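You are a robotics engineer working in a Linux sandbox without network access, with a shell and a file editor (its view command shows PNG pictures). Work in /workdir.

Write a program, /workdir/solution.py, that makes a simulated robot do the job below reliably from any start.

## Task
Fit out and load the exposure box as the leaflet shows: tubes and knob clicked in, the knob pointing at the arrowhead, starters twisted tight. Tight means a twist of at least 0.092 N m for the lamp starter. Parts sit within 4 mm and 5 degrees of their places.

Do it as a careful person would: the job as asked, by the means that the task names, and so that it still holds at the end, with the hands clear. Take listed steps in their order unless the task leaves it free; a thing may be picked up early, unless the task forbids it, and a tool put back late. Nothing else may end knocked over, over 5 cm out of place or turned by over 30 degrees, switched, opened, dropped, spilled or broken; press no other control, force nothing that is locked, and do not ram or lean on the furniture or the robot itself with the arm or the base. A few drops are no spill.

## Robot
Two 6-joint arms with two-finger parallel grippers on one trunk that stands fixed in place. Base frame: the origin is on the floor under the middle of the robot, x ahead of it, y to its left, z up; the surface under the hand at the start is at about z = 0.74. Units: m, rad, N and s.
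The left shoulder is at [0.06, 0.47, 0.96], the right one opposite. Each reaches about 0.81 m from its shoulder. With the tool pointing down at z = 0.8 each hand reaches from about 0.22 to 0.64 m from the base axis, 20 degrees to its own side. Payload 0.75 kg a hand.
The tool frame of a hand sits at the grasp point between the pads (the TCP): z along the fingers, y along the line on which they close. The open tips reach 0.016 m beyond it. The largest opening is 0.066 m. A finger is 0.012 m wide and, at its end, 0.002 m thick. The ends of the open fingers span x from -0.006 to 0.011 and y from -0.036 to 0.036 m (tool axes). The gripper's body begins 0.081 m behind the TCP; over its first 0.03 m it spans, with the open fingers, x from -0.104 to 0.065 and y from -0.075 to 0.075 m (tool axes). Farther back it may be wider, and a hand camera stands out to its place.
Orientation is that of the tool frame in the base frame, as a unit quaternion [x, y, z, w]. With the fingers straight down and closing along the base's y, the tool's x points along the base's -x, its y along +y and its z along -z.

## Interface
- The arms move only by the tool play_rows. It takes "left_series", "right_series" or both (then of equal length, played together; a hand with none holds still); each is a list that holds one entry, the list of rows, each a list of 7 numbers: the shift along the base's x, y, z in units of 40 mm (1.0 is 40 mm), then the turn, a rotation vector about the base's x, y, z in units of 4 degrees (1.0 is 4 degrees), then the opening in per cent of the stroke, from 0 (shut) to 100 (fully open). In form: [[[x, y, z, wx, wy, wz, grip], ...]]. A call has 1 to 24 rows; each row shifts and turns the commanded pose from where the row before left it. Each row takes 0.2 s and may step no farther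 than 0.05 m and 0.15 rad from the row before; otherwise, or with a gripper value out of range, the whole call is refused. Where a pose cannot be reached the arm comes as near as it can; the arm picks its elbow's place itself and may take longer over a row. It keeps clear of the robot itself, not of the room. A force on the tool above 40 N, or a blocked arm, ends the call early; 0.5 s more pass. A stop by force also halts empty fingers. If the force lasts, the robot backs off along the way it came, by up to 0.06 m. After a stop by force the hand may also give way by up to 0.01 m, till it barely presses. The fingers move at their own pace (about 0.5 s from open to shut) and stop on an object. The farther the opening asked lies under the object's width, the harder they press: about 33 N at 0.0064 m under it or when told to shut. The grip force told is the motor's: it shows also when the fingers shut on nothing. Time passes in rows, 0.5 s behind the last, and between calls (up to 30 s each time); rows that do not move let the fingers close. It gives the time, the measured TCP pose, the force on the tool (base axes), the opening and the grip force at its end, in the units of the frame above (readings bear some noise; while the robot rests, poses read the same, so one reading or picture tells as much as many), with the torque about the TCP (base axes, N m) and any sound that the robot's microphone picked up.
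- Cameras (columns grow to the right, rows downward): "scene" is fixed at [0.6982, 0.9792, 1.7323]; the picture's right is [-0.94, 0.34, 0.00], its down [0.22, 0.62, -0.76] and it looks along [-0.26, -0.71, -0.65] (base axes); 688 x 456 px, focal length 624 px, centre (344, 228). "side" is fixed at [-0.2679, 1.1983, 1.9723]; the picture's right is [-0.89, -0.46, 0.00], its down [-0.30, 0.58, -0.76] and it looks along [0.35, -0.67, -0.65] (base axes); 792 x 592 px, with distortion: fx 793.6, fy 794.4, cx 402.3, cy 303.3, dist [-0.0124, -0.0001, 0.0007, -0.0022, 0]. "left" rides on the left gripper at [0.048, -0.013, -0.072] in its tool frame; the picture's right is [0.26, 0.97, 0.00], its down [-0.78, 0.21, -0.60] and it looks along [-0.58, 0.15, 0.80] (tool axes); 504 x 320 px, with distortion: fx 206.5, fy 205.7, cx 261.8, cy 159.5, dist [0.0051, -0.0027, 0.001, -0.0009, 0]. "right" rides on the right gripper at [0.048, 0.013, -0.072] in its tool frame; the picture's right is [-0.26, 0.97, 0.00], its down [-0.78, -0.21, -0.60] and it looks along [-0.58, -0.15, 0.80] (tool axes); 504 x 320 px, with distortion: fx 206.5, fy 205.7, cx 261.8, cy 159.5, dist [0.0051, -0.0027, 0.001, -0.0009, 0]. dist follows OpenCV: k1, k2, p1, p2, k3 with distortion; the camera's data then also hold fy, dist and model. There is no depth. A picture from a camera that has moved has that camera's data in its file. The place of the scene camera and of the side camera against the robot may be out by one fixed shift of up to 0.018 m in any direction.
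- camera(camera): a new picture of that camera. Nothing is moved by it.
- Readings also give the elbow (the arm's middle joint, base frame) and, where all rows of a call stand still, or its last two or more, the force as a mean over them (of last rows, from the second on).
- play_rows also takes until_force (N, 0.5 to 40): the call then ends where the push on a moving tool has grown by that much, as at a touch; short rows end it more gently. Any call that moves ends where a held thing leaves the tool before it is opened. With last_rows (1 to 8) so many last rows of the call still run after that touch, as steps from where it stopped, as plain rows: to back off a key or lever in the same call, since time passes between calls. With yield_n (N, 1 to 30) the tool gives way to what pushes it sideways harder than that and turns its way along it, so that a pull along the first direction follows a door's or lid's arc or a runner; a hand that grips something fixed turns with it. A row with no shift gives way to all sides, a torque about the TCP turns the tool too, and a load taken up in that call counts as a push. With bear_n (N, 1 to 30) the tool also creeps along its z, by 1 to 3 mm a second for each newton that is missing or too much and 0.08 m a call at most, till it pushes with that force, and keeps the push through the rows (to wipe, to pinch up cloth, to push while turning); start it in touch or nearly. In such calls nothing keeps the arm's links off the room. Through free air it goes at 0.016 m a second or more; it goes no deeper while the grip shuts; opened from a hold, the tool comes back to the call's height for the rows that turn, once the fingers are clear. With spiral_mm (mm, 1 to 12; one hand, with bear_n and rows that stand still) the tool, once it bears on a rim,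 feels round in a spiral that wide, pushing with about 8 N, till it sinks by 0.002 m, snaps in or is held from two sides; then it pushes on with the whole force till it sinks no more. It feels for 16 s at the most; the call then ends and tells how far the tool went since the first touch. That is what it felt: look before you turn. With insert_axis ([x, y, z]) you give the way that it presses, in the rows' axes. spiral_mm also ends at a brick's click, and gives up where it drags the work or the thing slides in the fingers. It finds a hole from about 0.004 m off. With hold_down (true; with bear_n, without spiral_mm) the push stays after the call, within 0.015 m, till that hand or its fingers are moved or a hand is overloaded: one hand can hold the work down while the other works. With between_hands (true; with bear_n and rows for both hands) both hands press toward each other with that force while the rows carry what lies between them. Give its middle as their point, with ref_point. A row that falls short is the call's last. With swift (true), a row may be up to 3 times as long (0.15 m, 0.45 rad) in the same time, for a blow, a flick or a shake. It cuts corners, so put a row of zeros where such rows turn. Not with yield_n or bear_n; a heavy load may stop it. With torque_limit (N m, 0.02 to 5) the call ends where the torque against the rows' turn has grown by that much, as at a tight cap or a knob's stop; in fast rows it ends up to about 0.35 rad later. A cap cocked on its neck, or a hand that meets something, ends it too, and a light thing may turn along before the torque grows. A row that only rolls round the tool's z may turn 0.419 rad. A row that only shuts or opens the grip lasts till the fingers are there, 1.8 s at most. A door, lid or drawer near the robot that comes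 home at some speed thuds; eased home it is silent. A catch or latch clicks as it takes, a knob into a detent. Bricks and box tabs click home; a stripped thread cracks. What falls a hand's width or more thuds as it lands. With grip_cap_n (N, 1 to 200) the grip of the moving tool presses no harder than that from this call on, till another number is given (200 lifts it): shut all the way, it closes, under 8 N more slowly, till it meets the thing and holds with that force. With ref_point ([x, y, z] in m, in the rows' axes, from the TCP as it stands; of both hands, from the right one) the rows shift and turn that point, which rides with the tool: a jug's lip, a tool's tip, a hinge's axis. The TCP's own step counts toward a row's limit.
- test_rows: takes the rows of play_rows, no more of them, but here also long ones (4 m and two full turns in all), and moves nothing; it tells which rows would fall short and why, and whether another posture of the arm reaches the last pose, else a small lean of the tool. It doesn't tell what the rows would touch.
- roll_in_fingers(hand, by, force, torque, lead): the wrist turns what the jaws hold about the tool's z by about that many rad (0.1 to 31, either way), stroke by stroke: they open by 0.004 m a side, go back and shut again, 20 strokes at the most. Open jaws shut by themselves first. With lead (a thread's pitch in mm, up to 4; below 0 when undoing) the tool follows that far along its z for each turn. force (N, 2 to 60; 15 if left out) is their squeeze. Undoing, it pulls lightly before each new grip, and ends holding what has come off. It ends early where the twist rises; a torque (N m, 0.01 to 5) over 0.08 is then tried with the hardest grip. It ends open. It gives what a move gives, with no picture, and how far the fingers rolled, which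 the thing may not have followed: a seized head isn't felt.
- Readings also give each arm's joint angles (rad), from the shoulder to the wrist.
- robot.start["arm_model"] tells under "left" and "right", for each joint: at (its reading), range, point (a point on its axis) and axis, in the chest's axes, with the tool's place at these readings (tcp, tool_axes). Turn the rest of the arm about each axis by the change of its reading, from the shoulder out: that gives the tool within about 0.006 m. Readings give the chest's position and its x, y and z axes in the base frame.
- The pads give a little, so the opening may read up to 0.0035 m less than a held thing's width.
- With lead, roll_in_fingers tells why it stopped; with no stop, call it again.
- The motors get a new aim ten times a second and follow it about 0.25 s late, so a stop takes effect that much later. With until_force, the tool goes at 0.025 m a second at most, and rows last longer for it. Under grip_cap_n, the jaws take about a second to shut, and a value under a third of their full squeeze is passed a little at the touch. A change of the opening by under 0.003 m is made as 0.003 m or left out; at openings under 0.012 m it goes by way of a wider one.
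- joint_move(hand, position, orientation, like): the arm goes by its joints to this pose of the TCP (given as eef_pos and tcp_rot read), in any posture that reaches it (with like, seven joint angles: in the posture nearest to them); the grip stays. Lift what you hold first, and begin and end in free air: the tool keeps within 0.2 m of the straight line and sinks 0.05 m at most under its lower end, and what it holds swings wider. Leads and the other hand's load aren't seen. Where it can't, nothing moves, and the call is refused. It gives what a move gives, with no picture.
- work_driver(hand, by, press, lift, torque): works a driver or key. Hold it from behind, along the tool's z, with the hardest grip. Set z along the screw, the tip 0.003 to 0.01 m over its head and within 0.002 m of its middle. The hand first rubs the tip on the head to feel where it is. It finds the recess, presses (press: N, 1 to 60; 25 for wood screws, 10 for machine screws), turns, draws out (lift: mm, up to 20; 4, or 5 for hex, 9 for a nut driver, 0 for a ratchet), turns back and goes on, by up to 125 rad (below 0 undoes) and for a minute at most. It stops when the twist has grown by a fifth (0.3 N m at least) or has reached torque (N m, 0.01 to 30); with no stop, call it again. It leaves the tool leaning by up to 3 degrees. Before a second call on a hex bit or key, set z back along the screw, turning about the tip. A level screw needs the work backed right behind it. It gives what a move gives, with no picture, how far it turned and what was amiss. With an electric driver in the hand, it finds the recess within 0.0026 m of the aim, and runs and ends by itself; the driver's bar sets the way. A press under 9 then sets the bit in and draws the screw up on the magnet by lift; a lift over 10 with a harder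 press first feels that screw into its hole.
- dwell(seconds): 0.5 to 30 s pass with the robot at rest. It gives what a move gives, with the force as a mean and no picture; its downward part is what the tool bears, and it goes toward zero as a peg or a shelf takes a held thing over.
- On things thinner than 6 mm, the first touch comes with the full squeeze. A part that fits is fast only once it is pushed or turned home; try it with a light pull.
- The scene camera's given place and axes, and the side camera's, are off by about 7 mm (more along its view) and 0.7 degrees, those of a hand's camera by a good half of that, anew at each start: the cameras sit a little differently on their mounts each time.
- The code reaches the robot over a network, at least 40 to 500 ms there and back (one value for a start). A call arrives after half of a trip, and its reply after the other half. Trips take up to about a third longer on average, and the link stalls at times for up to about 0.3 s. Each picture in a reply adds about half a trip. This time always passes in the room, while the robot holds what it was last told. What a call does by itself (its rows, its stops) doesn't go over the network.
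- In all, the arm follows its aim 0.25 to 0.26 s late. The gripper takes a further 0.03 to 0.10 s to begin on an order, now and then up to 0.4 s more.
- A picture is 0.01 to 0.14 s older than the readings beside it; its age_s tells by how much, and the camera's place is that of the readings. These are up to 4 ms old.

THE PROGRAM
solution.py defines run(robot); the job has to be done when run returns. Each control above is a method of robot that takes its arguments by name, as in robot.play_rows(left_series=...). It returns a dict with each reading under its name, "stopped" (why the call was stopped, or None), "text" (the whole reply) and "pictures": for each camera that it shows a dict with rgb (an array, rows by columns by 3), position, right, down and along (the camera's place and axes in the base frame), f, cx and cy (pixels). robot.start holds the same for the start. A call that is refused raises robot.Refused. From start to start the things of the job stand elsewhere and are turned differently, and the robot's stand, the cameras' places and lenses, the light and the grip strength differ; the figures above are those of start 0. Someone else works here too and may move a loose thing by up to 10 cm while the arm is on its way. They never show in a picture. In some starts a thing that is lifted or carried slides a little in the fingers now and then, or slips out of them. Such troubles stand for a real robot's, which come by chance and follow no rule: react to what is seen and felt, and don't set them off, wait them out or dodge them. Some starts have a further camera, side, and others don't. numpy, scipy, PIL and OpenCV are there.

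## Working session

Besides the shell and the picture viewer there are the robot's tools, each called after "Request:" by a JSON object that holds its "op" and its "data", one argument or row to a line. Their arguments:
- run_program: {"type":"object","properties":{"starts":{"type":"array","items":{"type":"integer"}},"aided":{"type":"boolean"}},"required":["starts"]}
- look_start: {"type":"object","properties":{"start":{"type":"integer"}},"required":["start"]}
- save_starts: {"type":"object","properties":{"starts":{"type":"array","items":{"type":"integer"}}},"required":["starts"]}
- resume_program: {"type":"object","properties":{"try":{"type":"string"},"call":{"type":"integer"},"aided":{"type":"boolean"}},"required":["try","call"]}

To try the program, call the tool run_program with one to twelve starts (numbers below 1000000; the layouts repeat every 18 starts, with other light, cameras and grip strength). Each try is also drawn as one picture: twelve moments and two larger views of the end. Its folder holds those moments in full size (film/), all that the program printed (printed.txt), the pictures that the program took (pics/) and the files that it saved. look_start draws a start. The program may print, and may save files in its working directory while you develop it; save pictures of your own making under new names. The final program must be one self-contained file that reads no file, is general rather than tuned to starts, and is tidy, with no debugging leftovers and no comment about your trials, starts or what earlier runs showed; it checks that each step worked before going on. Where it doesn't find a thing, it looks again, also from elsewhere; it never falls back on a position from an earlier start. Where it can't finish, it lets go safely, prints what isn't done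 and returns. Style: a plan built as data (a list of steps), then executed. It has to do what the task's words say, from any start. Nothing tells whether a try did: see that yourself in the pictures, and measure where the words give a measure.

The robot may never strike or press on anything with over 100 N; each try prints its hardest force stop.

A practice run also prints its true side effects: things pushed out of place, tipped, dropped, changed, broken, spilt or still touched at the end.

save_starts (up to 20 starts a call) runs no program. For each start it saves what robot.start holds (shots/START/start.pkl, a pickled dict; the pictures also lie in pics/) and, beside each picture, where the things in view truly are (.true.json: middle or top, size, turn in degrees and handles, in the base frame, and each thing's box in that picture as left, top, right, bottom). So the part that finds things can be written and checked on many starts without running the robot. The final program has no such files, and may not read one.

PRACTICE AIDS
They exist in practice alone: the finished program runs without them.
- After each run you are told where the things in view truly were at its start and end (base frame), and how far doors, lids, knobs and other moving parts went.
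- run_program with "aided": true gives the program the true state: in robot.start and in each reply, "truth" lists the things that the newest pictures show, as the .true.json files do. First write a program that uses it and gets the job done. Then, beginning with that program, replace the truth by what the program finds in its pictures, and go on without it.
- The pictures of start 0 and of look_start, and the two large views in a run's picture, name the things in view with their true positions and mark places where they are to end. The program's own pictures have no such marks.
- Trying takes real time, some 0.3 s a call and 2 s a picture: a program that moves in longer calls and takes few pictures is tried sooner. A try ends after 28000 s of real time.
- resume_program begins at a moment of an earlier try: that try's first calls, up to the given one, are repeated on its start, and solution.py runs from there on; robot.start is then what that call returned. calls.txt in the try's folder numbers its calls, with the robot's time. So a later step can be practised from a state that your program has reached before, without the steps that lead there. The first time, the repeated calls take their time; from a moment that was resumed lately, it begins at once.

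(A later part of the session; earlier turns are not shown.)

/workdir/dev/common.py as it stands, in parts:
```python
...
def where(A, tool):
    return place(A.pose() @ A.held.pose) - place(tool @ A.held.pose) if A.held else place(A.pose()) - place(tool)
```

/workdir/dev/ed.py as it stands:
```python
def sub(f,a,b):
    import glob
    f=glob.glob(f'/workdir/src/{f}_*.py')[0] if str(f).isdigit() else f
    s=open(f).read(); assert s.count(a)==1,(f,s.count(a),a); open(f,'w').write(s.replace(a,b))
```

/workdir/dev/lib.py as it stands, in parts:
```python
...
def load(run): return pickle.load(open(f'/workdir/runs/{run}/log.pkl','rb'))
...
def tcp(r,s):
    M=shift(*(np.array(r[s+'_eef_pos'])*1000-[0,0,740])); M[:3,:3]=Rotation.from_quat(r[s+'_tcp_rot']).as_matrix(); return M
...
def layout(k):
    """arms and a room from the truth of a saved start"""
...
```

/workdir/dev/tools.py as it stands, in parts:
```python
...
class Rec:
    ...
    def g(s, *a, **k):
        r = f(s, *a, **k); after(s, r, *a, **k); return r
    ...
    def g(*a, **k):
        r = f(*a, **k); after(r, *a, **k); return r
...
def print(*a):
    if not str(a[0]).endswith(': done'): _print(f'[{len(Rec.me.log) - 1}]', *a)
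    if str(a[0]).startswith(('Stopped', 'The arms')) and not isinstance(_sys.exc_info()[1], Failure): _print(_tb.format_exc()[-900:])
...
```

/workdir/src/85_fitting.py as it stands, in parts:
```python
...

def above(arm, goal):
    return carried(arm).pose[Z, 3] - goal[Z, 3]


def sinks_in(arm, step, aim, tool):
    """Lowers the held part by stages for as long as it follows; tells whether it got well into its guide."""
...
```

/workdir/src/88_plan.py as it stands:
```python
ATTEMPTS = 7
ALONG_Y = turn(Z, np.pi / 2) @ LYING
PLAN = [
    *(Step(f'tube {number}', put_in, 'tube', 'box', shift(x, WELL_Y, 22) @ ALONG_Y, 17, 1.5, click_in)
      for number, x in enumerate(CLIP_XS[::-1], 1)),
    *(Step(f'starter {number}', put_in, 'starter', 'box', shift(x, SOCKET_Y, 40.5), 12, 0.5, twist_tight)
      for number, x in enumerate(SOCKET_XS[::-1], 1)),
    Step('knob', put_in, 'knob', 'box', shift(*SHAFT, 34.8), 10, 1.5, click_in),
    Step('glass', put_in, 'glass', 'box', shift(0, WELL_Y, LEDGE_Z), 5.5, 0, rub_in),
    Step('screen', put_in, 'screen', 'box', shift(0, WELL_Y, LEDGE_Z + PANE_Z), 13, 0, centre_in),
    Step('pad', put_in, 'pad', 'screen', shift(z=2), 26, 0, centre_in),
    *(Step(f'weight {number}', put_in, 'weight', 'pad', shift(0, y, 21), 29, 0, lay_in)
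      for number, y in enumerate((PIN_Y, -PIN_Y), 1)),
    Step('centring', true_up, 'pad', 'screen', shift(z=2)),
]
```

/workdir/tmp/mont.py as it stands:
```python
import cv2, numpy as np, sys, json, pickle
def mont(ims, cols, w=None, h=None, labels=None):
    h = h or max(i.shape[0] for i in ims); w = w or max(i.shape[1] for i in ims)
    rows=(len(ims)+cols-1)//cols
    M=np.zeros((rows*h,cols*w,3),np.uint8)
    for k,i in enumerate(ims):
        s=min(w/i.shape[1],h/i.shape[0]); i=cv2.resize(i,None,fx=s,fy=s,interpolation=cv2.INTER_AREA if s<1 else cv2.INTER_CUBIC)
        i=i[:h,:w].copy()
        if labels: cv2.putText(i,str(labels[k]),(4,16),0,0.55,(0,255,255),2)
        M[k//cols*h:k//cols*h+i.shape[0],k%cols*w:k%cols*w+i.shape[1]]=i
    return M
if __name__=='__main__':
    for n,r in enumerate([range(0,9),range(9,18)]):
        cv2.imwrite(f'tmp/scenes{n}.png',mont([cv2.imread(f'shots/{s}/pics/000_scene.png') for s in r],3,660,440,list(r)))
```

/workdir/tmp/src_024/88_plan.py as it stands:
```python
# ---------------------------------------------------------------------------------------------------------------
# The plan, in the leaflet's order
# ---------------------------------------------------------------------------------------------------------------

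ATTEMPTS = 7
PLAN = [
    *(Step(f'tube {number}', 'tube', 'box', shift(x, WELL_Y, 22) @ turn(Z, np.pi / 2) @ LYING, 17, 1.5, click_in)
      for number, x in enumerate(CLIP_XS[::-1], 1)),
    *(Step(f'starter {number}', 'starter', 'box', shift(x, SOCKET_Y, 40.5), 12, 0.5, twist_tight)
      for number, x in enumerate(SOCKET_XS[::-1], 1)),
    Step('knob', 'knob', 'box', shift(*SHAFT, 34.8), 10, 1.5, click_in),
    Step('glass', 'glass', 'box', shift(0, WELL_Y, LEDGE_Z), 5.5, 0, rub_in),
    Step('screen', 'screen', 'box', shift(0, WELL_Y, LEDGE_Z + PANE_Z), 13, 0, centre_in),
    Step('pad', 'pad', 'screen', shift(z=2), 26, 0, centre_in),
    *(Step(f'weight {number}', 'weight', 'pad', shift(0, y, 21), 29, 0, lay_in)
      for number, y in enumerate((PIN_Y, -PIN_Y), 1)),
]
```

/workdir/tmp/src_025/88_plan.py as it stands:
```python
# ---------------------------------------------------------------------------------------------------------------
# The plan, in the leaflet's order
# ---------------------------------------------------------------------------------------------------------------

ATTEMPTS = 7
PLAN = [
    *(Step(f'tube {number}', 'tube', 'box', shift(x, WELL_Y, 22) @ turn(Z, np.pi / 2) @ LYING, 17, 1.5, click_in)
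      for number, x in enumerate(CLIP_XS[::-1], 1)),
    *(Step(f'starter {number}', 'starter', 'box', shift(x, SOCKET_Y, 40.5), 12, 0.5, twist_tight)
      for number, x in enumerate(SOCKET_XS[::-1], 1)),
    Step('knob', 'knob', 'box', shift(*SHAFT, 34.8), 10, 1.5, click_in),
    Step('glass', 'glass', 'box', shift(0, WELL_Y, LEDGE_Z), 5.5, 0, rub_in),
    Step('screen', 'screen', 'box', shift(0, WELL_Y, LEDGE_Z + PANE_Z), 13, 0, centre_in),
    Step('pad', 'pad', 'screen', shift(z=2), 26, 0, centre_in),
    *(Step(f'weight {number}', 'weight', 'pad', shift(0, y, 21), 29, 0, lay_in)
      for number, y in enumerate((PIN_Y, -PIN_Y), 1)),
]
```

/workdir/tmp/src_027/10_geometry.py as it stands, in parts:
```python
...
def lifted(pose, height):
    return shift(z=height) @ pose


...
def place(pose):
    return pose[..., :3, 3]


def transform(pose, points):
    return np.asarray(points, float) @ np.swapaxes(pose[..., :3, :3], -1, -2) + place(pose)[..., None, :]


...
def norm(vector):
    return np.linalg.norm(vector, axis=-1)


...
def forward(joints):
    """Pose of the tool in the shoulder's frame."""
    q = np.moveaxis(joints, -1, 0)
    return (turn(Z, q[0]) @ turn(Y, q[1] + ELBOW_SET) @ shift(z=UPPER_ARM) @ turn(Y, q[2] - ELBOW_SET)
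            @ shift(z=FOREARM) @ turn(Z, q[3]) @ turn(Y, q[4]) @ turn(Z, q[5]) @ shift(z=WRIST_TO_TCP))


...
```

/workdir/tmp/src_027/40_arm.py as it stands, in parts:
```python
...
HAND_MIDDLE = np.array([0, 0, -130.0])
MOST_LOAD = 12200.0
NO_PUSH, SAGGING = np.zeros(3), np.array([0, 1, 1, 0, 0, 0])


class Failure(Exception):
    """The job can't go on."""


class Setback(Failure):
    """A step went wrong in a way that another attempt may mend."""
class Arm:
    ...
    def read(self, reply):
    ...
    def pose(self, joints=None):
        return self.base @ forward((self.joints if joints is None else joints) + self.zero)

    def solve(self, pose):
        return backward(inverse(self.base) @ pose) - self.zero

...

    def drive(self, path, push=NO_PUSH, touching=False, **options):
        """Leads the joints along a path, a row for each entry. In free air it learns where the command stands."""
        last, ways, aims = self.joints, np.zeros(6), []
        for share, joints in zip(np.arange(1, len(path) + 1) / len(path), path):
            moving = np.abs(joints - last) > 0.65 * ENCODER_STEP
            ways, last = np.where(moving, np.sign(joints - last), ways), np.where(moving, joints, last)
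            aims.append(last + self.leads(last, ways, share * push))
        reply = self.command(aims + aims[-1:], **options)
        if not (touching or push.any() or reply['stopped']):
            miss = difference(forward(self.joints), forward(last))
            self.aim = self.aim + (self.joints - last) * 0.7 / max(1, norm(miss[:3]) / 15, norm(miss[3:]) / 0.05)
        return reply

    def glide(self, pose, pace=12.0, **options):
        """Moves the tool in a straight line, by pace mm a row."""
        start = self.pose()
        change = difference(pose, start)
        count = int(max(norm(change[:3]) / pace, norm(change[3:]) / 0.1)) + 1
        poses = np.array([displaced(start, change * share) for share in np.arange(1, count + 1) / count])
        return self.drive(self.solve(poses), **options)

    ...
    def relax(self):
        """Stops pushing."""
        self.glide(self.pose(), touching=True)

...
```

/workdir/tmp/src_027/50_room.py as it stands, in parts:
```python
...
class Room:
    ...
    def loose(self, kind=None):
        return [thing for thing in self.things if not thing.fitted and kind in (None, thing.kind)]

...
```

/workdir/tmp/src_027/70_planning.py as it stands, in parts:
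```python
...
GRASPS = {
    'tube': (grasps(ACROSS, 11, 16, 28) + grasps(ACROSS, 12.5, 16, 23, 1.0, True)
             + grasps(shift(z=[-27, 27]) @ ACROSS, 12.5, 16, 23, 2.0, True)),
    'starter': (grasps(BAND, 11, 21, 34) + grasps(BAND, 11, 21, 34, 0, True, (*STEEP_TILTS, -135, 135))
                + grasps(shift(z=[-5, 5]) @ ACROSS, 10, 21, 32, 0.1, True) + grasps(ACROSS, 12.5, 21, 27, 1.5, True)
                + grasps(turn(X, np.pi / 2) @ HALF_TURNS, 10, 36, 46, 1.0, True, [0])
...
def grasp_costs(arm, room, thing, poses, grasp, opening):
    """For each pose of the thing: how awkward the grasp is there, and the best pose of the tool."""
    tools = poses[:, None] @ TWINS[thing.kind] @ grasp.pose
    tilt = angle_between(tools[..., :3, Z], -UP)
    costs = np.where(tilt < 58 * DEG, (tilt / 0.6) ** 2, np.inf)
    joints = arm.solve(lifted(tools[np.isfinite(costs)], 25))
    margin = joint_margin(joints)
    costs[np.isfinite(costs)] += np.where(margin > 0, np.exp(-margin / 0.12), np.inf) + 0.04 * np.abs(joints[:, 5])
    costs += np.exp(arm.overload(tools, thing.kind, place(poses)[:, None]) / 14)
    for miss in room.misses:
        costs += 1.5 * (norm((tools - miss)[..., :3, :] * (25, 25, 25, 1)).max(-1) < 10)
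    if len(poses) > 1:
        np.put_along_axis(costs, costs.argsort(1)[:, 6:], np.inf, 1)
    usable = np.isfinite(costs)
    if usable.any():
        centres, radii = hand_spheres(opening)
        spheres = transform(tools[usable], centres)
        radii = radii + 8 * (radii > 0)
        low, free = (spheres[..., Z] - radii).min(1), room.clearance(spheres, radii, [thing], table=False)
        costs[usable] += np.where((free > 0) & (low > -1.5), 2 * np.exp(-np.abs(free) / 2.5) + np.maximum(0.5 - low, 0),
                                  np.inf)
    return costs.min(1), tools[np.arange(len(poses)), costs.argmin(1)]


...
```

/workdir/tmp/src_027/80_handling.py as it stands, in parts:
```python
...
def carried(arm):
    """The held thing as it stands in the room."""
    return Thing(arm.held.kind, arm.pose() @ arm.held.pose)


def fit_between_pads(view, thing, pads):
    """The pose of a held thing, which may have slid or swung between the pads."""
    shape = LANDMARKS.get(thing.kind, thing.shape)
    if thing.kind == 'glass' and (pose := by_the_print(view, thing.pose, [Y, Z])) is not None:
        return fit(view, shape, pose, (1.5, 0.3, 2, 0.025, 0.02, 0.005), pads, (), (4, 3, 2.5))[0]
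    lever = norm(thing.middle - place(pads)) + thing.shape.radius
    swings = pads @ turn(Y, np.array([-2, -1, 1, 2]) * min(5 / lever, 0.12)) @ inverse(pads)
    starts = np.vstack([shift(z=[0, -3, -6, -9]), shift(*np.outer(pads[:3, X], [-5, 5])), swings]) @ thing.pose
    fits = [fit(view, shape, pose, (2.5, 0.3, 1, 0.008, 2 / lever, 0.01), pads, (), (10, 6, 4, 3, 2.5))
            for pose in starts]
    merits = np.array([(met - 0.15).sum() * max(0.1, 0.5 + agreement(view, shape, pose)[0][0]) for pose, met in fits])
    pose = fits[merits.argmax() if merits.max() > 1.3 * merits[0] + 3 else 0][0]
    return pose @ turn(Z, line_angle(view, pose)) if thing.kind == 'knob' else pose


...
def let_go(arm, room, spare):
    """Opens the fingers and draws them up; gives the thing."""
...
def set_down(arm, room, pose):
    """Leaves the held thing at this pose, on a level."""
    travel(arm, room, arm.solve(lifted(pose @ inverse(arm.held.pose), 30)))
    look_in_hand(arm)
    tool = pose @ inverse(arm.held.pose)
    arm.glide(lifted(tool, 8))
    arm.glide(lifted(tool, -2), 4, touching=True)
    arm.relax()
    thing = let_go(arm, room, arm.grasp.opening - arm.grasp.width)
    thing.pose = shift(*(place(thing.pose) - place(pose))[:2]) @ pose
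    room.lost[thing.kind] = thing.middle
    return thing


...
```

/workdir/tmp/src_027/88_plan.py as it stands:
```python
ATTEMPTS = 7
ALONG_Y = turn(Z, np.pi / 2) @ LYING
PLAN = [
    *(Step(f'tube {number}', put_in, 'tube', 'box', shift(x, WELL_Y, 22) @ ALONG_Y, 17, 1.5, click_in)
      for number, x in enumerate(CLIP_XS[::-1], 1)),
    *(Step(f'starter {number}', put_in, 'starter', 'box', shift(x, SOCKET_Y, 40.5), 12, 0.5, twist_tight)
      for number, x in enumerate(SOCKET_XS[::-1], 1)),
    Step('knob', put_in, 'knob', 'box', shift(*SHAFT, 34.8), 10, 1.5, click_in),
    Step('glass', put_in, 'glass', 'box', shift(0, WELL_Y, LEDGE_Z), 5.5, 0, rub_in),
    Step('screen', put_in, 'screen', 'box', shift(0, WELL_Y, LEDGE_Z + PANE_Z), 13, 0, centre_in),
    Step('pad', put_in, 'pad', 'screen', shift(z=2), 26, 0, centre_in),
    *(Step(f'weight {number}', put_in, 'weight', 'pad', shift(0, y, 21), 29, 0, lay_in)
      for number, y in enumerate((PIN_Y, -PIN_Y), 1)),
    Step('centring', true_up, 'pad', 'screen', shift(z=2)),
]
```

```bash
cd /workdir && cat > tmp/t114.py <<'E'
exec(open('/workdir/dev/lib.py').read())
TB=pickle.load(open('/workdir/tmp/tb.pkl','rb'))
def dist(P,x0=170,z0=78):
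    a,b=P[...,0]-x0,P[...,2]-z0
    return np.hypot(np.maximum(a,0),np.maximum(b,0))+np.minimum(np.maximum(a,b),0)
S0=np.array([(3,19,14,20),(0,32,-14,35),(0,45,-50,40),(0,60,-80,35),(-89,20,-110,45),(-50,40,-110,45),(45,13,-85,40),(0,20,-150,55),(0,0,-200,50)],float)
def model(x):
    S=x[:-2].reshape(-1,4); S=np.vstack([S,S*(1,-1,1,1)])
    d=dist(transform(TB,S[:,:3]),*x[-2:])-S[:,3]
    return d.min(1),d.argmin(1)%(len(S)//2)
x0=np.r_[S0.ravel(),170,78]
f=least_squares(lambda x:np.r_[model(x)[0],(x-x0)/12],x0,loss='soft_l1',f_scale=3)
print(f.x[:-2].reshape(-1,4).round(),f.x[-2:]); d,k=model(f.x); print(np.percentile(d,[0,1,5,25,50,75,95,99,100]),np.bincount(k))
n=len(TB)//3
for i in range(3): print(np.percentile(d[i*n:(i+1)*n],[5,25,50,75,95]))
y=place(TB)[:,1]
for a in range(-250,250,50): s=(y>a)&(y<a+50); print(a,s.sum(),np.percentile(d[s],[5,50,95]) if s.any() else '')
E
python tmp/t114.py
```

```text
[[   3.   33.    9.   14.]
 [   1.   35.  -21.   25.]
 [   1.   37.  -50.   37.]
 [  -3.   51.  -86.   34.]
 [ -99.   12. -113.   20.]
 [ -42.   29. -115.   15.]
 [  58.   17.  -82.   10.]
 [  -1.    1. -154.   45.]
 [  -3.   -0. -193.   42.]] [173.67  90.81]
[-10.17  -7.38  -4.72  -1.65   0.1    1.7    3.55   4.54   6.35] [248  97 217 162  86   0  54  17   4]
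[-4.56 -1.47  0.26  1.93  3.6 ]
[-4.1  -1.07  0.51  1.86  3.78]
[-5.08 -2.34 -0.35  1.02  2.69]
-250 19 [-1.17  0.28  3.1 ]
-200 88 [-5.43 -0.37  3.06]
-150 149 [-4.58  0.17  3.38]
-100 164 [-4.98  0.01  3.18]
-50 143 [-5.22  0.45  3.44]
0 120 [-5.49  0.27  3.71]
50 87 [-3.84  0.3   2.87]
100 62 [-4.04  0.2   3.62]
150 44 [-4.91 -0.52  2.23]
200 7 [-1.02  0.46  3.11]
```

```bash
cd /workdir && python - <<'E'
exec(open('dev/ed.py').read())
sub(40,"""MOST_LOAD = 12200.0
""","""MOST_LOAD = 12200.0
# The robot keeps these spheres of the hand (x, y, z, radius) clear of the edge (x, z) of its own stand.
GUARDED = np.array([(x, side * y, z, radius) for side in (-1, 1) for x, y, z, radius in (
    (3, 33, 9, 14), (1, 35, -21, 25), (1, 37, -50, 37), (-3, 51, -86, 34), (-99, 12, -113, 20), (58, 17, -82, 10),
    (0, 0, -154, 45), (0, 0, -193, 42))], float)
STAND_EDGE = np.array([174.0, 91.0])
""")
sub(40,"""    def drive(self, path,""","""    def stand_margin(self, tools):
        \"\"\"By how many mm the hand is farther from the stand than the robot demands.\"\"\"
        centres = transform(self.told_base @ forward(self.solve(tools)), GUARDED[:, :3])
        return (norm(np.maximum(centres[..., [X, Z]] - STAND_EDGE, 0)) - GUARDED[:, 3]).min(-1)

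    def drive(self, path,""")
sub(70,"""    costs[np.isfinite(costs)] += np.where(margin > 0, np.exp(-margin / 0.12), np.inf) + 0.04 * np.abs(joints[:, 5])
""","""    costs[np.isfinite(costs)] += np.where(margin > 0, np.exp(-margin / 0.12), np.inf) + 0.04 * np.abs(joints[:, 5])
    margin = arm.stand_margin(tools[np.isfinite(costs)])
    costs[np.isfinite(costs)] += np.where(margin > 2, 3 * np.exp(-margin / 6), np.inf)
""")
sub(80,"""    arm.glide(lifted(tool, -2), 4, touching=True)
    arm.relax()
    thing = let_go(arm, room, arm.grasp.opening""","""    if 'out of reach' in arm.glide(lifted(tool, -2), 4, touching=True)['text'] and above(arm, pose) > 6:
        room.misses.append(tool)
        raise Setback(f'the arm does not get low enough to set the {arm.held.kind} down')
    arm.relax()
    thing = let_go(arm, room, arm.grasp.opening""")
sub(85,"""def above(arm, goal):
    return carried(arm).pose[Z, 3] - goal[Z, 3]


""","")
sub(80,"""def fit_between_pads(""","""def above(arm, goal):
    return carried(arm).pose[Z, 3] - goal[Z, 3]


def fit_between_pads(""")
E
cat dev/ed.py; cat tmp/t96.py; cat > tmp/t115.py <<'E'
exec(open('/workdir/dev/lib.py').read())
# margin of the new model on logged poses: blocked vs free
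free=[];blk=[]
for run in sorted(os.listdir('/workdir/runs')):
    if run<'018' or run>'029': continue
    try: log=load(run)
    except Exception: continue
    for i,(n,kw,r,t) in enumerate(log):
        if n=='play_rows' and 'side' in t:
            T=tcp(r,t['side']); c=transform(T,GUARDED[:,:3]); m=(norm(np.maximum(c[:,[0,2]]-STAND_EDGE,0))-GUARDED[:,3]).min()
            (blk if 'would meet' in r['text'] else free).append((round(m,1),run,i,t['step']))
print([b[0] for b in blk]); free.sort(); print(len(free)); 
seen=set()
for f in free[:400]:
    if (f[1],f[3]) not in seen: seen.add((f[1],f[3])); print(f)
E
python tmp/t115.py | head -50
```

```text
def sub(f,a,b):
    import glob
    f=glob.glob(f'/workdir/src/{f}_*.py')[0] if str(f).isdigit() else f
    s=open(f).read(); assert s.count(a)==1,(f,s.count(a),a); open(f,'w').write(s.replace(a,b))
# plan of every layout: legs with tilt, elbow at pick / leave (lifted 30)
exec(open('/workdir/dev/lib.py').read())
exec(open('/workdir/src/88_plan.py').read())
from multiprocessing import Pool
def job(k):
    arms,room=layout(k); o=f'{k:2d} '; legs=0; worst=9
    for step in PLAN:
        goal=goal_of(room,step); begun=place(goal); s=''
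        for n in range(5):
            if not room.loose(step.kind): s+='?'; break
            try: thing,leg=choose(arms,room,step.kind,goal,begun)
            except Setback: s+='NONE'; break
            end=leg.end@leg.grasp.pose; e=[leg.arm.solve(lifted(T,30))[2] for T in(leg.tool,end)]; worst=min(worst,*e)
            s+=f"{leg.arm.side[0]}{angle_between(leg.tool[:3,Z],-UP)/DEG:.0f}"+(f'/{angle_between(end[:3,Z],-UP)/DEG:.0f}' if step.kind=='starter' and not leg.last else '')+(f'g{GRASPS[step.kind].index(leg.grasp)}' if step.kind=='glass' else '')+(f'!{min(e):.2f}' if min(e)<.55 else '')+' '
            thing.pose=leg.end; begun=thing.middle; legs+=1
            if leg.last: thing.fitted=True; break
        else: s+='LOOP'
        if not room.all(step.kind): room.things.append(Thing(step.kind,goal,True))
        o+=f'{step.kind[:2]}[{s.strip()}] '
    return o+f'legs {legs}'
print(*Pool(2).map(job,range(18)),sep='\n')
[np.float64(-3.5), np.float64(-4.2), np.float64(-0.7), np.float64(-1.9), np.float64(-4.3), np.float64(-4.2), np.float64(-6.8), np.float64(-2.0), np.float64(-3.0), np.float64(-3.2), np.float64(-2.0), np.float64(-2.4), np.float64(-2.6), np.float64(-2.1), np.float64(-2.8)]
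19977
(np.float64(-8.6), '025_start88', 87, 'tube 1')
(np.float64(-7.3), '026_start105', 213, 'weight 1')
(np.float64(-5.1), '018_start34', 86, 'tube 1')
(np.float64(-4.3), '020_start38', 223, 'starter 1')
(np.float64(-4.2), '019_start20', 102, 'starter 1')
(np.float64(-3.5), '025_start78', 251, 'starter 1')
(np.float64(-3.5), '025_start78', 319, 'starter 2')
(np.float64(-3.3), '018_start34', 179, 'tube 3')
(np.float64(-3.0), '025_start88', 160, 'tube 2')
(np.float64(-3.0), '028_start204', 346, 'starter 3')
(np.float64(-2.6), '018_start34', 142, 'tube 2')
(np.float64(-2.0), '018_start24', 307, 'starter 2')
(np.float64(-1.8), '028_start204', 213, 'starter 1')
(np.float64(-1.6), '028_start200', 250, 'starter 1')
(np.float64(0.6), '026_start98', 243, 'weight 2')
(np.float64(0.7), '024_start68', 219, 'starter 1')
(np.float64(1.0), '028_start200', 361, 'starter 2')
(np.float64(2.1), '027_start119', 223, 'starter 1')
(np.float64(2.2), '024_start59', 167, 'tube 3')
(np.float64(2.3), '024_start68', 295, 'starter 2')
(np.float64(2.3), '025_start88', 205, 'tube 3')
(np.float64(2.5), '027_start116', 144, 'tube 3')
(np.float64(2.6), '024_start64', 111, 'tube 1')
(np.float64(2.6), '027_start119', 293, 'starter 2')
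(np.float64(2.7), '024_start59', 130, 'tube 2')
(np.float64(3.5), '026_start107', 177, 'weight 1')
(np.float64(4.1), '025_start72', 865, 'pad')
(np.float64(4.3), '024_start64', 150, 'tube 2')
(np.float64(4.7), '025_start84', 169, 'tube 3')
(np.float64(5.1), '018_start24', 228, 'starter 1')
(np.float64(5.5), '020_start49', 84, 'tube 1')
(np.float64(5.7), '020_start49', 133, 'tube 2')
(np.float64(5.7), '025_start84', 94, 'tube 1')
(np.float64(6.2), '018_start29', 232, 'starter 1')
(np.float64(6.2), '025_start84', 131, 'tube 2')
(np.float64(6.6), '018_start24', 436, 'starter 3')
(np.float64(6.8), '028_start203', 128, 'tube 2')
(np.float64(7.0), '019_start29', 112, 'starter 1')
(np.float64(7.5), '027_start121', 565, 'weight 2')
(np.float64(7.5), '027_start123', 552, 'weight 2')
(np.float64(7.5), '028_start204', 289, 'starter 2')
(np.float64(7.7), '027_start116', 418, 'weight 2')
(np.float64(7.9), '028_start203', 92, 'tube 1')
(np.float64(8.0), '025_start84', 288, 'starter 2')
(np.float64(8.2), '024_start59', 459, 'weight 1')
(np.float64(8.2), '028_start203', 168, 'tube 3')
(np.float64(8.4), '024_start59', 94, 'tube 1')
(np.float64(8.4), '024_start63', 200, 'starter 2')
```

```bash
cd /workdir && sed -i 's/for step in PLAN:/for step in PLAN[:-1]:/' tmp/t96.py && sed -i 's/^from multiprocessing import Pool/from multiprocessing import Pool\nlook_for=lambda *a:None/' tmp/t96.py && time python tmp/t96.py; python dev/tr.py 028_start203 screen | cut -c1-230
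```

```text
 0 tu[r0] tu[r0] tu[r0] st[r0] st[r0/0 r45/45 r0] st[r0/0 r45/45 r0] kn[r0] gl[l0g21] sc[l0] pa[r0] we[r12] we[r0] legs 16
 1 tu[r12] tu[r12] tu[r12] st[r0/0 r45/45 r0] st[r0] st[r45/45 r0] kn[r0] gl[l0g14] sc[l0] pa[r12!0.50] we[r0] we[r24] legs 15
 2 tu[r10 l0] tu[r0 l0] tu[r0 l0] st[r0/0 r45/45 r12!0.45] st[r12] st[r0/0 r45/45 r0] kn[r0] gl[l12g16] sc[l0] pa[r0 l0] we[r0 l12] we[r0 l0] legs 22
 3 tu[r0 l0] tu[r0 l0] tu[r0 l0] st[r12] st[r34/56 r0] st[r34/56 r0] kn[r0] gl[l12g2] sc[l0] pa[r0 l0] we[r0 l0] we[r24] legs 19
 4 tu[r0 l0] tu[r0 l0] tu[r0 l0] st[r0/0 r45/45 r12] st[r0/0 r45/45 r0] st[r0/0 r45/45 r0] kn[r0] gl[l0g21] sc[l0] pa[r0 l0] we[r0 l0] we[r24] legs 23
 5 tu[r0 l0] tu[r0 l0] tu[r20 l0] st[r0/0 r45/45 r12] st[r0/0 r45/45 r0] st[r0] kn[r0] gl[l12g16] sc[l0] pa[r0 l0] we[r0 l0] we[r24] legs 21
 6 tu[r10 l0] tu[r10 l0] tu[r23 l0] st[r24/24 r45/45 r24] st[r0/0 l45/45 l12] st[r45/45 r12] kn[r0] gl[l12g51 l0g21] sc[l0] pa[r0 l0] we[l0] we[r0 l0] legs 23
 7 tu[r12] tu[r12] tu[r16] st[r0] st[r12/12 r45/45 r0] st[r45/45 r0] kn[r0] gl[l0g14] sc[l0] pa[r12!0.50] we[r0] we[r24] legs 15
 8 tu[r12 l10] tu[r12!0.50] tu[r12 l10] st[r0/0 r45/45 r0] st[r0] st[r45/45 r0] kn[r0] gl[l0g14] sc[l0] pa[r24] we[r12] we[r0 l0] legs 18
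 9 tu[r0] tu[r0] tu[r0] st[r0/0 r45/45 r0] st[r45/45 r0] st[NONE] kn[r0] gl[l0g14] sc[l0] pa[r0] we[r12] we[r0] legs 14
10 tu[r0 l0] tu[r10 l0] tu[r20 l0] st[r12] st[r0] st[r34/56 r0] kn[r0] gl[l0g14] sc[l0] pa[r12 l0] we[l0] we[r24] legs 17
11 tu[r10 l0] tu[r10 l0] tu[r16 l0] st[r12/12 l45/45 l24] st[r0/0 r45/45 l12!0.53] st[r12] kn[r0] gl[l24g10] sc[l0] pa[r0 l0] we[r0 l0] we[r0 l0] legs 22
12 tu[r0 l0] tu[r0 l0] tu[r10 l0] st[r12!0.45] st[r0/0 r45/45 r12] st[r45/45 r0] kn[r0] gl[l0g14] sc[l0] pa[r0 l0] we[r0 l0] we[r0 l0] legs 21
13 tu[r0 l0] tu[r0 l0] tu[r12 l0] st[r0/0 r45/45 r12!0.45] st[r0/0 r45/45 r12] st[r0/0 r45/45 r0] kn[r0] gl[l0g7] sc[l0] pa[r0 l0] we[l0] we[r0 l0] legs 23
14 tu[r0 l0] tu[r10 l0] tu[r10 l0] st[r0/0 r45/45 r12!0.46] st[r12/12 r45/45 r12] st[r0] kn[r0] gl[l0g14] sc[l0] pa[r0 l0] we[r0 l0] we[r0 l12] legs 22
15 tu[r0 l0] tu[r0 l0] tu[r0 l0] st[r12/12 r45/45 r12!0.43] st[r0/0 r45/45 r12] st[r45/45 r0] kn[r0] gl[l0g14] sc[l0] pa[r0 l0] we[r12 l0] we[r0 l0] legs 23
16 tu[r0 l10] tu[r0 l10] tu[r23 l10] st[r45/45 r12] st[r45/45 r0] st[r45/45 r0] kn[r0] gl[l0g14] sc[l0] pa[l0] we[r12 l0] we[r24] legs 19
17 tu[r0] tu[r0] tu[r10] st[r0/0 r45/45 r0] st[r0/0 r45/45 r0] st[r0] kn[r0] gl[l0g14] sc[l0] pa[r0] we[r12] we[r0] legs 16
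440 l hover>travel (287.3,332.2,78.4) err(-0.8,-0.1,-4.7)
441 l fetch>hover
442 l close_on>glide (289.6,331.6,55.3) err(0.2,-0.6,-1.3) F(-2,1,5) g32.7
443 l close_on>glide (288.7,332.6,31.7) err(-0.7,0.5,-0.9) F(-2,1,4) g32.7
444 l fetch>close_on>grip (287.9,333.1,31.4) F(-1,-0,7) g17.3
445 l lift_out>glide (286.5,334.0,55.0) err(-1.4,0.9,-1.4) F(-0,1,-10) g17.3 held(332.9,362.1,22.6) true(332.1,362.6,23.0) 0 yaw30/-151
446 l lower_into>travel (383.1,99.4,120.7) err(1.6,-2.3,2.9)
447 l lower_into>glide (381.3,101.1,102.3) err(-0.2,-0.7,0.6) F(2,-1,3) g17.5 held(435.8,103.5,70.5) true(435.0,103.8,64.0) 1 yaw2/-179
448 l lower_into>look_in_hand seen(0.1,0.3,0.1) inhand(-0.8,0.3,7.3)(-0.0,-0.2,-0.0) est-true(1.1,-1.1,-0.7) tilt1.0
449 l settle>glide (382.2,101.5,107.1) err(0.9,-1.2,-1.0) F(-1,-0,-8) g17.5 held(436.9,103.0,68.0) true(436.0,103.8,69.0) 1 yaw1/-179
450 l settle>nudge (381.4,101.4,108.4) err(-0.2,-0.9,1.2) F(0,0,-3) g17.5 held(435.9,102.9,69.0) true(435.0,103.8,69.0) 1 yaw1/-179
451 l settle>nudge (380.9,103.1,108.4) err(-0.6,0.8,0.0) F(-2,3,-3) g17.5 held(435.4,104.9,68.9) true(435.0,105.8,69.0) 2 yaw1/-179
452 l settle>nudge (382.5,101.8,108.4) err(1.0,-0.5,-0.0) F(5,-5,-2) g17.5 held(437.2,103.4,69.3) true(436.0,103.8,70.0) 1 yaw1/-179
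453 l settle>nudge (381.5,102.3,107.6) err(-0.0,-0.0,-0.8) F(4,-5,-3) g17.5 held(436.2,103.9,68.3) true(435.0,104.8,69.0) 1 yaw1/-179
454 l sinks_in>glide (380.0,104.0,101.0) err(-1.3,1.3,2.9) F(4,-6,14) g17.5 held(434.8,105.5,62.0) true(434.0,106.8,64.0) 0 yaw1/-179
455 l sinks_in>glide (380.0,103.1,102.0) err(-0.0,-0.9,1.0) push9 F(5,-5,12) g17.3 held(434.9,104.5,63.2) true(434.0,106.8,64.0) 0 yaw1/-179
456 l lower_into>glide (377.5,104.0,108.6) err(-3.7,1.6,-0.5) F(-0,0,-9) g17.3 held(432.0,105.7,69.0) true(432.0,106.7,71.0) 0 yaw1/-179
457 l lower_into>look_in_hand seen(-0.4,0.6,-0.3) inhand(-0.8,-0.1,-0.2)(0.1,-0.4,-0.1) est-true(-0.0,-1.9,-1.8) tilt0.0
458 l settle>glide (381.0,103.8,109.1) err(0.3,0.0,1.6) F(-9,9,0) g17.3 held(435.9,104.4,70.4) true(435.0,105.8,72.0) 0 yaw1/-179
459 l sinks_in>glide (381.1,104.1,100.0) err(0.4,0.3,2.6) F(0,-2,5) g17.5 held(436.1,104.7,61.5) true(435.0,106.8,62.0) 1 yaw1/-179
460 l sinks_in>glide (379.9,105.5,96.6) err(-1.2,1.4,-3.4) push9 F(-1,1,4) g17.5 held(434.8,106.1,58.0) true(433.9,108.8,59.0) 3 yaw1/-179
461 l sinks_in>glide (383.0,103.2,95.2) err(2.3,-0.6,4.7) F(-8,10,4) g17.3 held(438.2,103.7,57.0) true(437.0,106.8,58.0) 4 yaw1/-179
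462 l centre_in>glide (383.5,103.2,96.1) err(0.5,0.0,-1.1) F(-0,1,-7) g17.3 held(438.7,103.9,57.8) true(438.0,105.8,59.0) 4 yaw1/-179
463 l settle>nudge (381.6,103.5,96.3) err(0.5,-0.1,0.3) F(-1,1,-3) g17.3 held(436.4,104.3,57.5) true(436.0,106.8,59.0) 5 yaw1/-179
464 l settle>nudge (381.6,103.5,96.3) err(0.6,-0.1,-0.0) F(2,-3,-2) g17.3 held(436.4,104.3,57.5) true(436.0,106.8,59.0) 5 yaw1/-179
465 l settle>nudge (381.6,103.5,96.3) err(0.6,-0.1,-0.0) F(4,-4,-2) g17.5 held(436.4,104.3,57.5) true(436.0,106.8,59.0) 5 yaw1/-179
466 l settle>nudge (379.9,104.1,97.3) err(-1.1,0.5,1.0) F(-3,3,-4) g17.3 held(434.4,105.0,58.1) true(433.9,107.8,59.0) 5 yaw1/-179
467 l settle>nudge (380.4,104.0,97.3) err(-0.4,0.4,0.0) F(-3,4,-2) g17.3 held(435.0,104.8,58.2) true(434.0,106.8,59.0) 5 yaw1/-179
468 l settle>nudge (381.3,103.0,98.4) err(0.4,-0.6,1.1) F(-3,3,-1) g17.3 held(436.0,104.1,59.4) true(435.0,106.8,60.0) 4 yaw1/-179
469 l centre_in>let_go>grip (382.0,102.5,98.4) F(0,1,0) g26.2 held(436.8,103.5,59.6) true(436.0,106.8,58.0) 4 yaw2/-179
470 l let_go>glide (382.3,103.1,149.1) err(0.4,0.5,0.7) F(0,0,-6) g26.2
471 l look>travel (427.7,82.4,205.8) err(0.1,2.3,0.3)
472 l look seen(-0.5,0.5,-0.3) misfit -0.2 3.6 6.8 | 0.9 -0.3 -0.5 SETBACK the screen is 7.7 mm and 1.1 degrees off
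473 l clear_hands>grip (428.0,81.9,206.0) F(2,-3,3) g36.3
474 l clear_hands>glide (428.2,83.7,246.5) err(0.2,1.8,0.5) F(-13,18,-6) g36.3
475 l look>travel (418.1,37.0,249.4) err(0.8,-1.2,1.7)
476 l take_stock>look box 436.5 54.8
477 l look>travel (420.4,82.9,223.7) err(-1.3,-0.2,-1.7)
478 l take_stock>look leg ('left', 0, 18, 4, ([436., 106.,  57.]), ([436., 104.,  51.]), True)
479 l hover>travel (382.2,99.3,136.1) err(0.6,-0.8,-3.1)
480 l fetch>hover
481 l close_on>glide (382.8,99.5,116.3) err(0.8,-1.1,1.6) F(1,-2,5) g33.3
482 l settle>nudge (381.5,101.1,116.4) err(-0.5,0.4,0.0) F(-5,6,-2) g33.3
483 l close_on>glide (382.5,100.0,89.5) err(0.5,-0.6,-1.2) F(1,-2,5) g33.3
484 l fetch>close_on>grip (383.2,100.5,89.2) F(0,-1,6) g17.5
485 l lift_out>glide (382.5,100.6,109.9) err(-0.7,0.1,-4.3) F(0,-1,-8) g17.5 held(437.0,107.4,78.9) true(437.0,106.8,79.0) 4 yaw2/-179
486 l lower_into>travel (381.2,99.2,116.8) err(-0.3,-0.7,-0.8)
487 l lower_into>glide (382.3,100.2,103.0) err(0.8,0.3,1.5) F(-0,-1,2) g17.5 held(436.7,104.3,71.4) true(436.0,104.8,71.0) 0 yaw1/-179
488 l lower_into>look_in_hand seen(0.5,-0.2,0.3) inhand(0.1,0.0,0.4)(0.0,0.0,-0.0) est-true(0.7,-0.4,0.0) tilt0.0
489 l settle>nudge (381.8,99.4,102.8) err(-0.4,-0.2,-0.3) F(-1,2,-4) g17.5 held(436.1,103.0,70.6) true(436.0,102.8,70.0) 1 yaw1/-180
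490 l sinks_in>glide (382.7,99.7,92.4) err(0.7,0.1,1.2) F(1,-1,4) g17.5 held(437.3,103.9,60.7) true(437.0,103.8,61.0) 0 yaw1/-179
491 l sinks_in>glide (382.6,99.8,85.9) err(0.6,0.2,1.7) F(2,-2,2) g17.5 held(437.3,103.9,54.3) true(437.0,103.8,54.0) 0 yaw1/-179
492 l sinks_in>glide (383.6,98.6,83.6) err(1.6,-1.0,1.9) F(-9,10,-1) g17.5 held(438.2,102.7,51.9) true(438.0,102.8,52.0) 0 yaw1/-179
493 l centre_in>glide (384.8,97.9,87.0) err(1.1,-0.8,1.4) F(5,-6,-6) g17.5 held(439.4,101.9,55.4) true(439.0,101.8,55.0) 0 yaw1/-179
494 l settle>nudge (383.1,98.4,87.9) err(0.7,-1.0,1.0) F(0,-2,-4) g17.5 held(437.5,102.6,56.0) true(437.0,102.8,56.0) 0 yaw1/-179
495 l settle>nudge (382.3,100.1,87.9) err(0.1,0.7,0.0) F(2,-1,-3) g17.5 held(436.6,104.3,55.8) true(436.0,103.8,56.0) 1 yaw1/-179
496 l settle>nudge (382.6,99.0,87.9) err(0.3,-0.4,-0.0) F(4,-6,-1) g17.5 held(436.9,103.0,55.8) true(436.0,102.8,56.0) 1 yaw1/-179
497 l centre_in>let_go>grip (382.4,99.8,87.4) F(3,-3,-2) g26.4 held(436.8,103.8,55.3) true(436.0,102.8,51.0) 0 yaw1/-179
498 l let_go>glide (380.9,100.3,138.3) err(-1.5,0.5,0.9) F(-0,0,-6) g26.4
499 l look>travel (429.3,80.7,204.6) err(0.7,1.7,2.8)
500 l look seen(-0.1,0.5,-0.1) misfit 0.6 -1.0 -0.4 | -0.1 -0.2 -0.0 leg ('right', 0, 14, 0, ([ 289., -172.,   -0.]), ([270.,   5.,   0.]), False)
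real	5m18.235s
user	9m30.524s
sys	0m15.402s
```

```bash
cd /workdir && python dev/tr.py 028_start204 screen | cut -c1-200 | grep -v -e nudge -e travel; cat > tmp/t116.py <<'E'
exec(open('/workdir/dev/lib.py').read())
exec(open('/workdir/src/88_plan.py').read())
arms,room=layout(9)
for t in room.things: print(t.kind,place(t.pose).round(),t.pose[:3,Z].round(2))
for t in room.loose('tube'): room.things.remove(t)
for t in room.loose('starter'):
    print(place(t.pose))
    for arm in arms[1:]:
        c=[grasp_costs(arm,room,t,t.pose[None],g,g.opening)[0][0] for g in GRASPS['starter']]; print(np.array(c).round(1))
E
python tmp/t116.py
```

```text
442 l fetch>hover
443 l close_on>glide (465.6,548.8,55.1) err(0.2,1.8,-0.9) F(-9,-2,3) g32.6
445 l close_on>glide (463.0,547.8,30.7) err(-2.4,0.8,-1.3) F(3,1,4) g32.6
446 l fetch>close_on>grip (463.0,547.9,30.7) F(2,1,6) g17.3
447 l lift_out>glide (461.9,548.1,54.9) err(-1.0,0.2,-0.8) F(3,-0,-8) g17.3 held(414.4,521.2,23.1) true(414.3,521.3,25.0) 0 yaw-156/24
450 l lower_into>glide (430.5,144.2,102.9) err(0.2,-2.3,1.2) F(-11,9,-1) g17.3 held(485.3,148.8,71.7) true(484.8,148.4,72.0) 1 yaw0/180
451 l lower_into>look_in_hand seen(-0.4,-0.0,0.0) inhand(-0.7,-0.0,-0.1)(-0.0,-0.1,0.3) est-true(-0.5,-0.3,-0.2) tilt1.0
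452 l settle>glide (429.2,147.4,99.9) err(-0.8,0.6,-0.7) F(-4,5,-1) g17.3 held(483.5,152.5,68.2) true(483.8,153.4,68.0) 0 yaw0/-180
454 l sinks_in>glide (429.9,147.6,91.3) err(-0.1,0.8,0.7) F(-0,-2,5) g17.3 held(484.4,152.1,59.7) true(483.8,152.4,60.0) 2 yaw0/180
455 l sinks_in>glide (430.3,147.0,88.7) err(0.3,0.2,5.1) F(4,-4,15) g17.3 held(484.8,151.4,57.3) true(483.8,152.4,57.0) 4 yaw0/180
456 l centre_in>glide (430.4,147.6,90.7) err(0.1,0.6,0.0) F(-0,-1,-8) g17.3 held(485.0,151.9,59.3) true(484.8,153.4,59.0) 4 yaw0/180
458 l centre_in>let_go>grip (429.9,147.1,90.7) F(4,-4,-1) g26.2 held(484.3,151.3,59.1) true(484.8,152.4,57.0) 4 yaw0/180
459 l let_go>glide (428.8,147.6,143.9) err(-1.1,0.6,3.2) F(-2,1,-6) g26.2
461 l look seen(-0.1,0.4,0.1) misfit -0.6 2.3 5.8 | 0.5 -0.4 -0.6 SETBACK the screen is 6.3 mm and 0.9 degrees off
462 l clear_hands>grip (474.7,132.7,207.8) F(3,-3,3) g36.4
463 l clear_hands>glide (475.3,135.2,246.8) err(0.5,2.4,-1.0) F(-15,16,-7) g36.4
465 l take_stock>look box 486.7 104.6
467 l take_stock>look leg ('left', 0, 18, 4, ([485., 155.,  56.]), ([487., 154.,  51.]), True)
469 l fetch>hover
470 l close_on>glide (429.4,146.8,114.5) err(0.1,-1.4,0.7) F(2,-2,3) g33.3
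472 l close_on>glide (430.8,148.0,89.9) err(1.4,-0.2,0.0) F(3,-2,4) g33.3
473 l fetch>close_on>grip (430.3,147.9,89.3) F(0,1,6) g17.3
474 l lift_out>glide (429.9,147.4,112.6) err(-0.4,-0.6,-1.7) F(-1,1,-8) g17.3 held(484.3,153.2,80.2) true(483.8,151.4,80.0) 4 yaw0/-180
476 l lower_into>glide (433.0,150.3,101.6) err(0.5,-0.3,-0.9) F(1,-2,2) g17.3 held(487.7,153.1,69.4) true(487.8,153.4,69.0) 0 yaw0/180
477 l lower_into>look_in_hand seen(-2.0,-0.1,0.1) inhand(-0.5,0.0,-0.5)(-0.2,-0.2,-0.1) est-true(-0.1,-0.7,0.8) tilt0.0
480 l sinks_in>glide (432.0,150.6,92.2) err(1.4,-0.2,0.9) F(-1,2,5) g17.3 held(486.4,153.2,60.0) true(486.8,154.4,60.0) 3 yaw0/180
481 l sinks_in>glide (433.0,150.2,89.2) err(2.5,-0.7,4.9) F(5,-3,16) g17.3 held(487.6,152.9,57.3) true(486.8,153.4,58.0) 4 yaw0/180
482 l centre_in>glide (432.8,149.6,91.6) err(-0.2,-0.6,0.5) F(5,-5,-7) g17.3 held(487.5,152.3,59.9) true(487.8,153.4,59.0) 4 yaw0/180
485 l centre_in>let_go>grip (430.6,152.2,91.6) F(-2,1,-4) g26.2 held(485.0,155.0,59.3) true(484.8,154.4,58.0) 4 yaw0/180
486 l let_go>glide (431.4,152.7,144.1) err(0.8,0.5,2.4) F(-1,-0,-6) g26.2
488 l look seen(-0.4,-1.2,0.5) misfit -1.2 4.3 5.5 | 1.7 0.5 -0.6 SETBACK the screen is 7.1 mm and 1.8 degrees off
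489 l clear_hands>grip (474.8,134.2,208.5) F(-1,0,3) g36.4
490 l clear_hands>glide (474.1,136.9,244.9) err(-0.7,2.6,-3.5) F(-12,14,-6) g36.4
492 l take_stock>look box 486.7 104.6
494 l take_stock>look leg ('left', 0, 18, 4, ([484., 156.,  58.]), ([487., 154.,  51.]), True)
496 l fetch>hover
497 l close_on>glide (431.1,150.9,113.3) err(0.9,0.1,-1.3) F(-1,2,3) g33.3
498 l close_on>glide (430.5,150.9,89.9) err(0.4,0.1,-0.7) F(2,-3,4) g33.3
499 l fetch>close_on>grip (431.2,151.0,89.9) F(1,-2,7) g17.3
500 l lift_out>glide (431.1,149.5,113.6) err(-0.1,-1.6,-1.3) F(-0,0,-7) g17.3 held(485.4,154.4,81.2) true(485.8,153.4,81.0) 4 yaw0/180
502 l lower_into>glide (433.7,151.4,102.0) err(1.2,0.4,-0.2) F(2,-4,3) g17.3 held(488.2,154.1,69.8) true(487.8,154.4,69.0) 0 yaw0/180
503 l lower_into>look_in_hand seen(-2.0,-0.6,0.6) inhand(-0.1,0.0,0.5)(-0.2,-0.1,0.1) est-true(0.4,-0.3,0.3) tilt0.0
504 l settle>glide (430.2,152.2,101.9) err(-0.3,1.8,-0.6) F(13,-9,-5) g17.3 held(484.4,155.1,68.6) true(483.8,154.4,69.0) 0 yaw0/-180
510 l sinks_in>glide (431.3,150.7,94.8) err(0.8,0.3,2.3) F(2,-3,5) g17.3 held(485.9,153.5,62.2) true(485.8,153.4,62.0) 1 yaw0/-180
511 l sinks_in>glide (430.2,152.4,91.3) err(-1.1,1.7,-3.5) push9 F(1,-1,4) g17.3 held(484.6,155.4,58.4) true(484.8,155.4,58.0) 4 yaw0/180
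512 l sinks_in>glide (433.1,148.2,90.2) err(2.5,-2.2,4.7) F(-4,3,4) g17.3 held(487.8,150.5,57.7) true(486.8,151.4,57.0) 4 yaw0/180
513 l centre_in>glide (433.2,147.6,92.6) err(0.1,-0.6,0.4) F(5,-4,-6) g17.3 held(487.8,150.0,60.0) true(486.8,150.4,60.0) 4 yaw0/180
514 l settle>glide (430.4,150.2,93.7) err(-0.1,-0.2,0.7) F(8,-7,-6) g17.3 held(484.8,152.9,60.8) true(484.8,154.4,60.0) 5 yaw0/180
515 l centre_in>let_go>grip (430.5,150.3,95.6) F(10,-9,-3) g26.2 held(485.0,153.0,62.8) true(484.8,154.4,58.0) 4 yaw0/180
516 l let_go>glide (430.5,149.8,146.9) err(-0.0,-0.6,1.3) F(1,-1,-6) g26.2
518 l look seen(-1.1,-0.9,0.0) misfit 0.1 1.8 0.7 | 0.3 0.1 -1.0 leg ('right', 0, 14, 0, ([ 344., -194.,    0.]), ([310., -25.,   0.]), False)
stand [0. 0. 0.] [0. 0. 1.]
glass [571. 321.   0.] [0. 0. 1.]
screen [335. 230.   0.] [0. 0. 1.]
pad [ 255. -338.    0.] [0. 0. 1.]
weight [ 287. -533.    0.] [0. 0. 1.]
weight [ 555. -506.    0.] [0. 0. 1.]
tube [ 431. -303.   13.] [-0.09 -1.    0.  ]
starter [ 262. -200.   10.] [ 0.17 -0.98  0.  ]
tube [ 467. -306.   13.] [-0.09 -1.    0.  ]
starter [ 344. -274.   10.] [-0.97 -0.22  0.  ]
tube [ 503. -309.   13.] [-0.09 -1.    0.  ]
starter [ 366. -369.   10.] [-0.21 -0.98  0.  ]
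knob [ 449. -418.   -0.] [0. 0. 1.]
box [385. -49.   0.] [0. 0. 1.]
leaflet [560. -47.   0.] [ 0.59 -0.02  0.81]
[ 262. -200.   10.]
[inf inf inf inf inf inf inf inf inf inf inf inf inf 1.2 2.3 1.2 inf inf inf inf 1.  1.8 1.  inf inf inf inf 0.9 1.3 0.8 inf inf inf inf 0.2 0.2 inf inf inf inf inf inf inf]
[ 344. -274.   10.]
[inf inf inf inf inf inf inf inf inf inf inf inf inf 0.3 0.7 0.4 1.3 inf 2.9 inf 0.3 0.7 0.5 1.3 inf 2.4 inf 0.3 0.5 0.4 1.3 3.1 2.4 inf 0.1 0.1 inf inf inf inf inf inf inf]
[ 366. -369.   10.]
[inf inf inf inf inf inf inf inf 1.9 2.4 1.1 inf inf 0.1 0.2 0.3 0.6 0.6 2.7 1.1 0.1 0.2 0.3 0.6 0.6 2.5 1.8 0.1 0.2 0.3 0.6 0.6 1.7 1.2 0.2 0.  inf inf inf inf inf inf inf]
```

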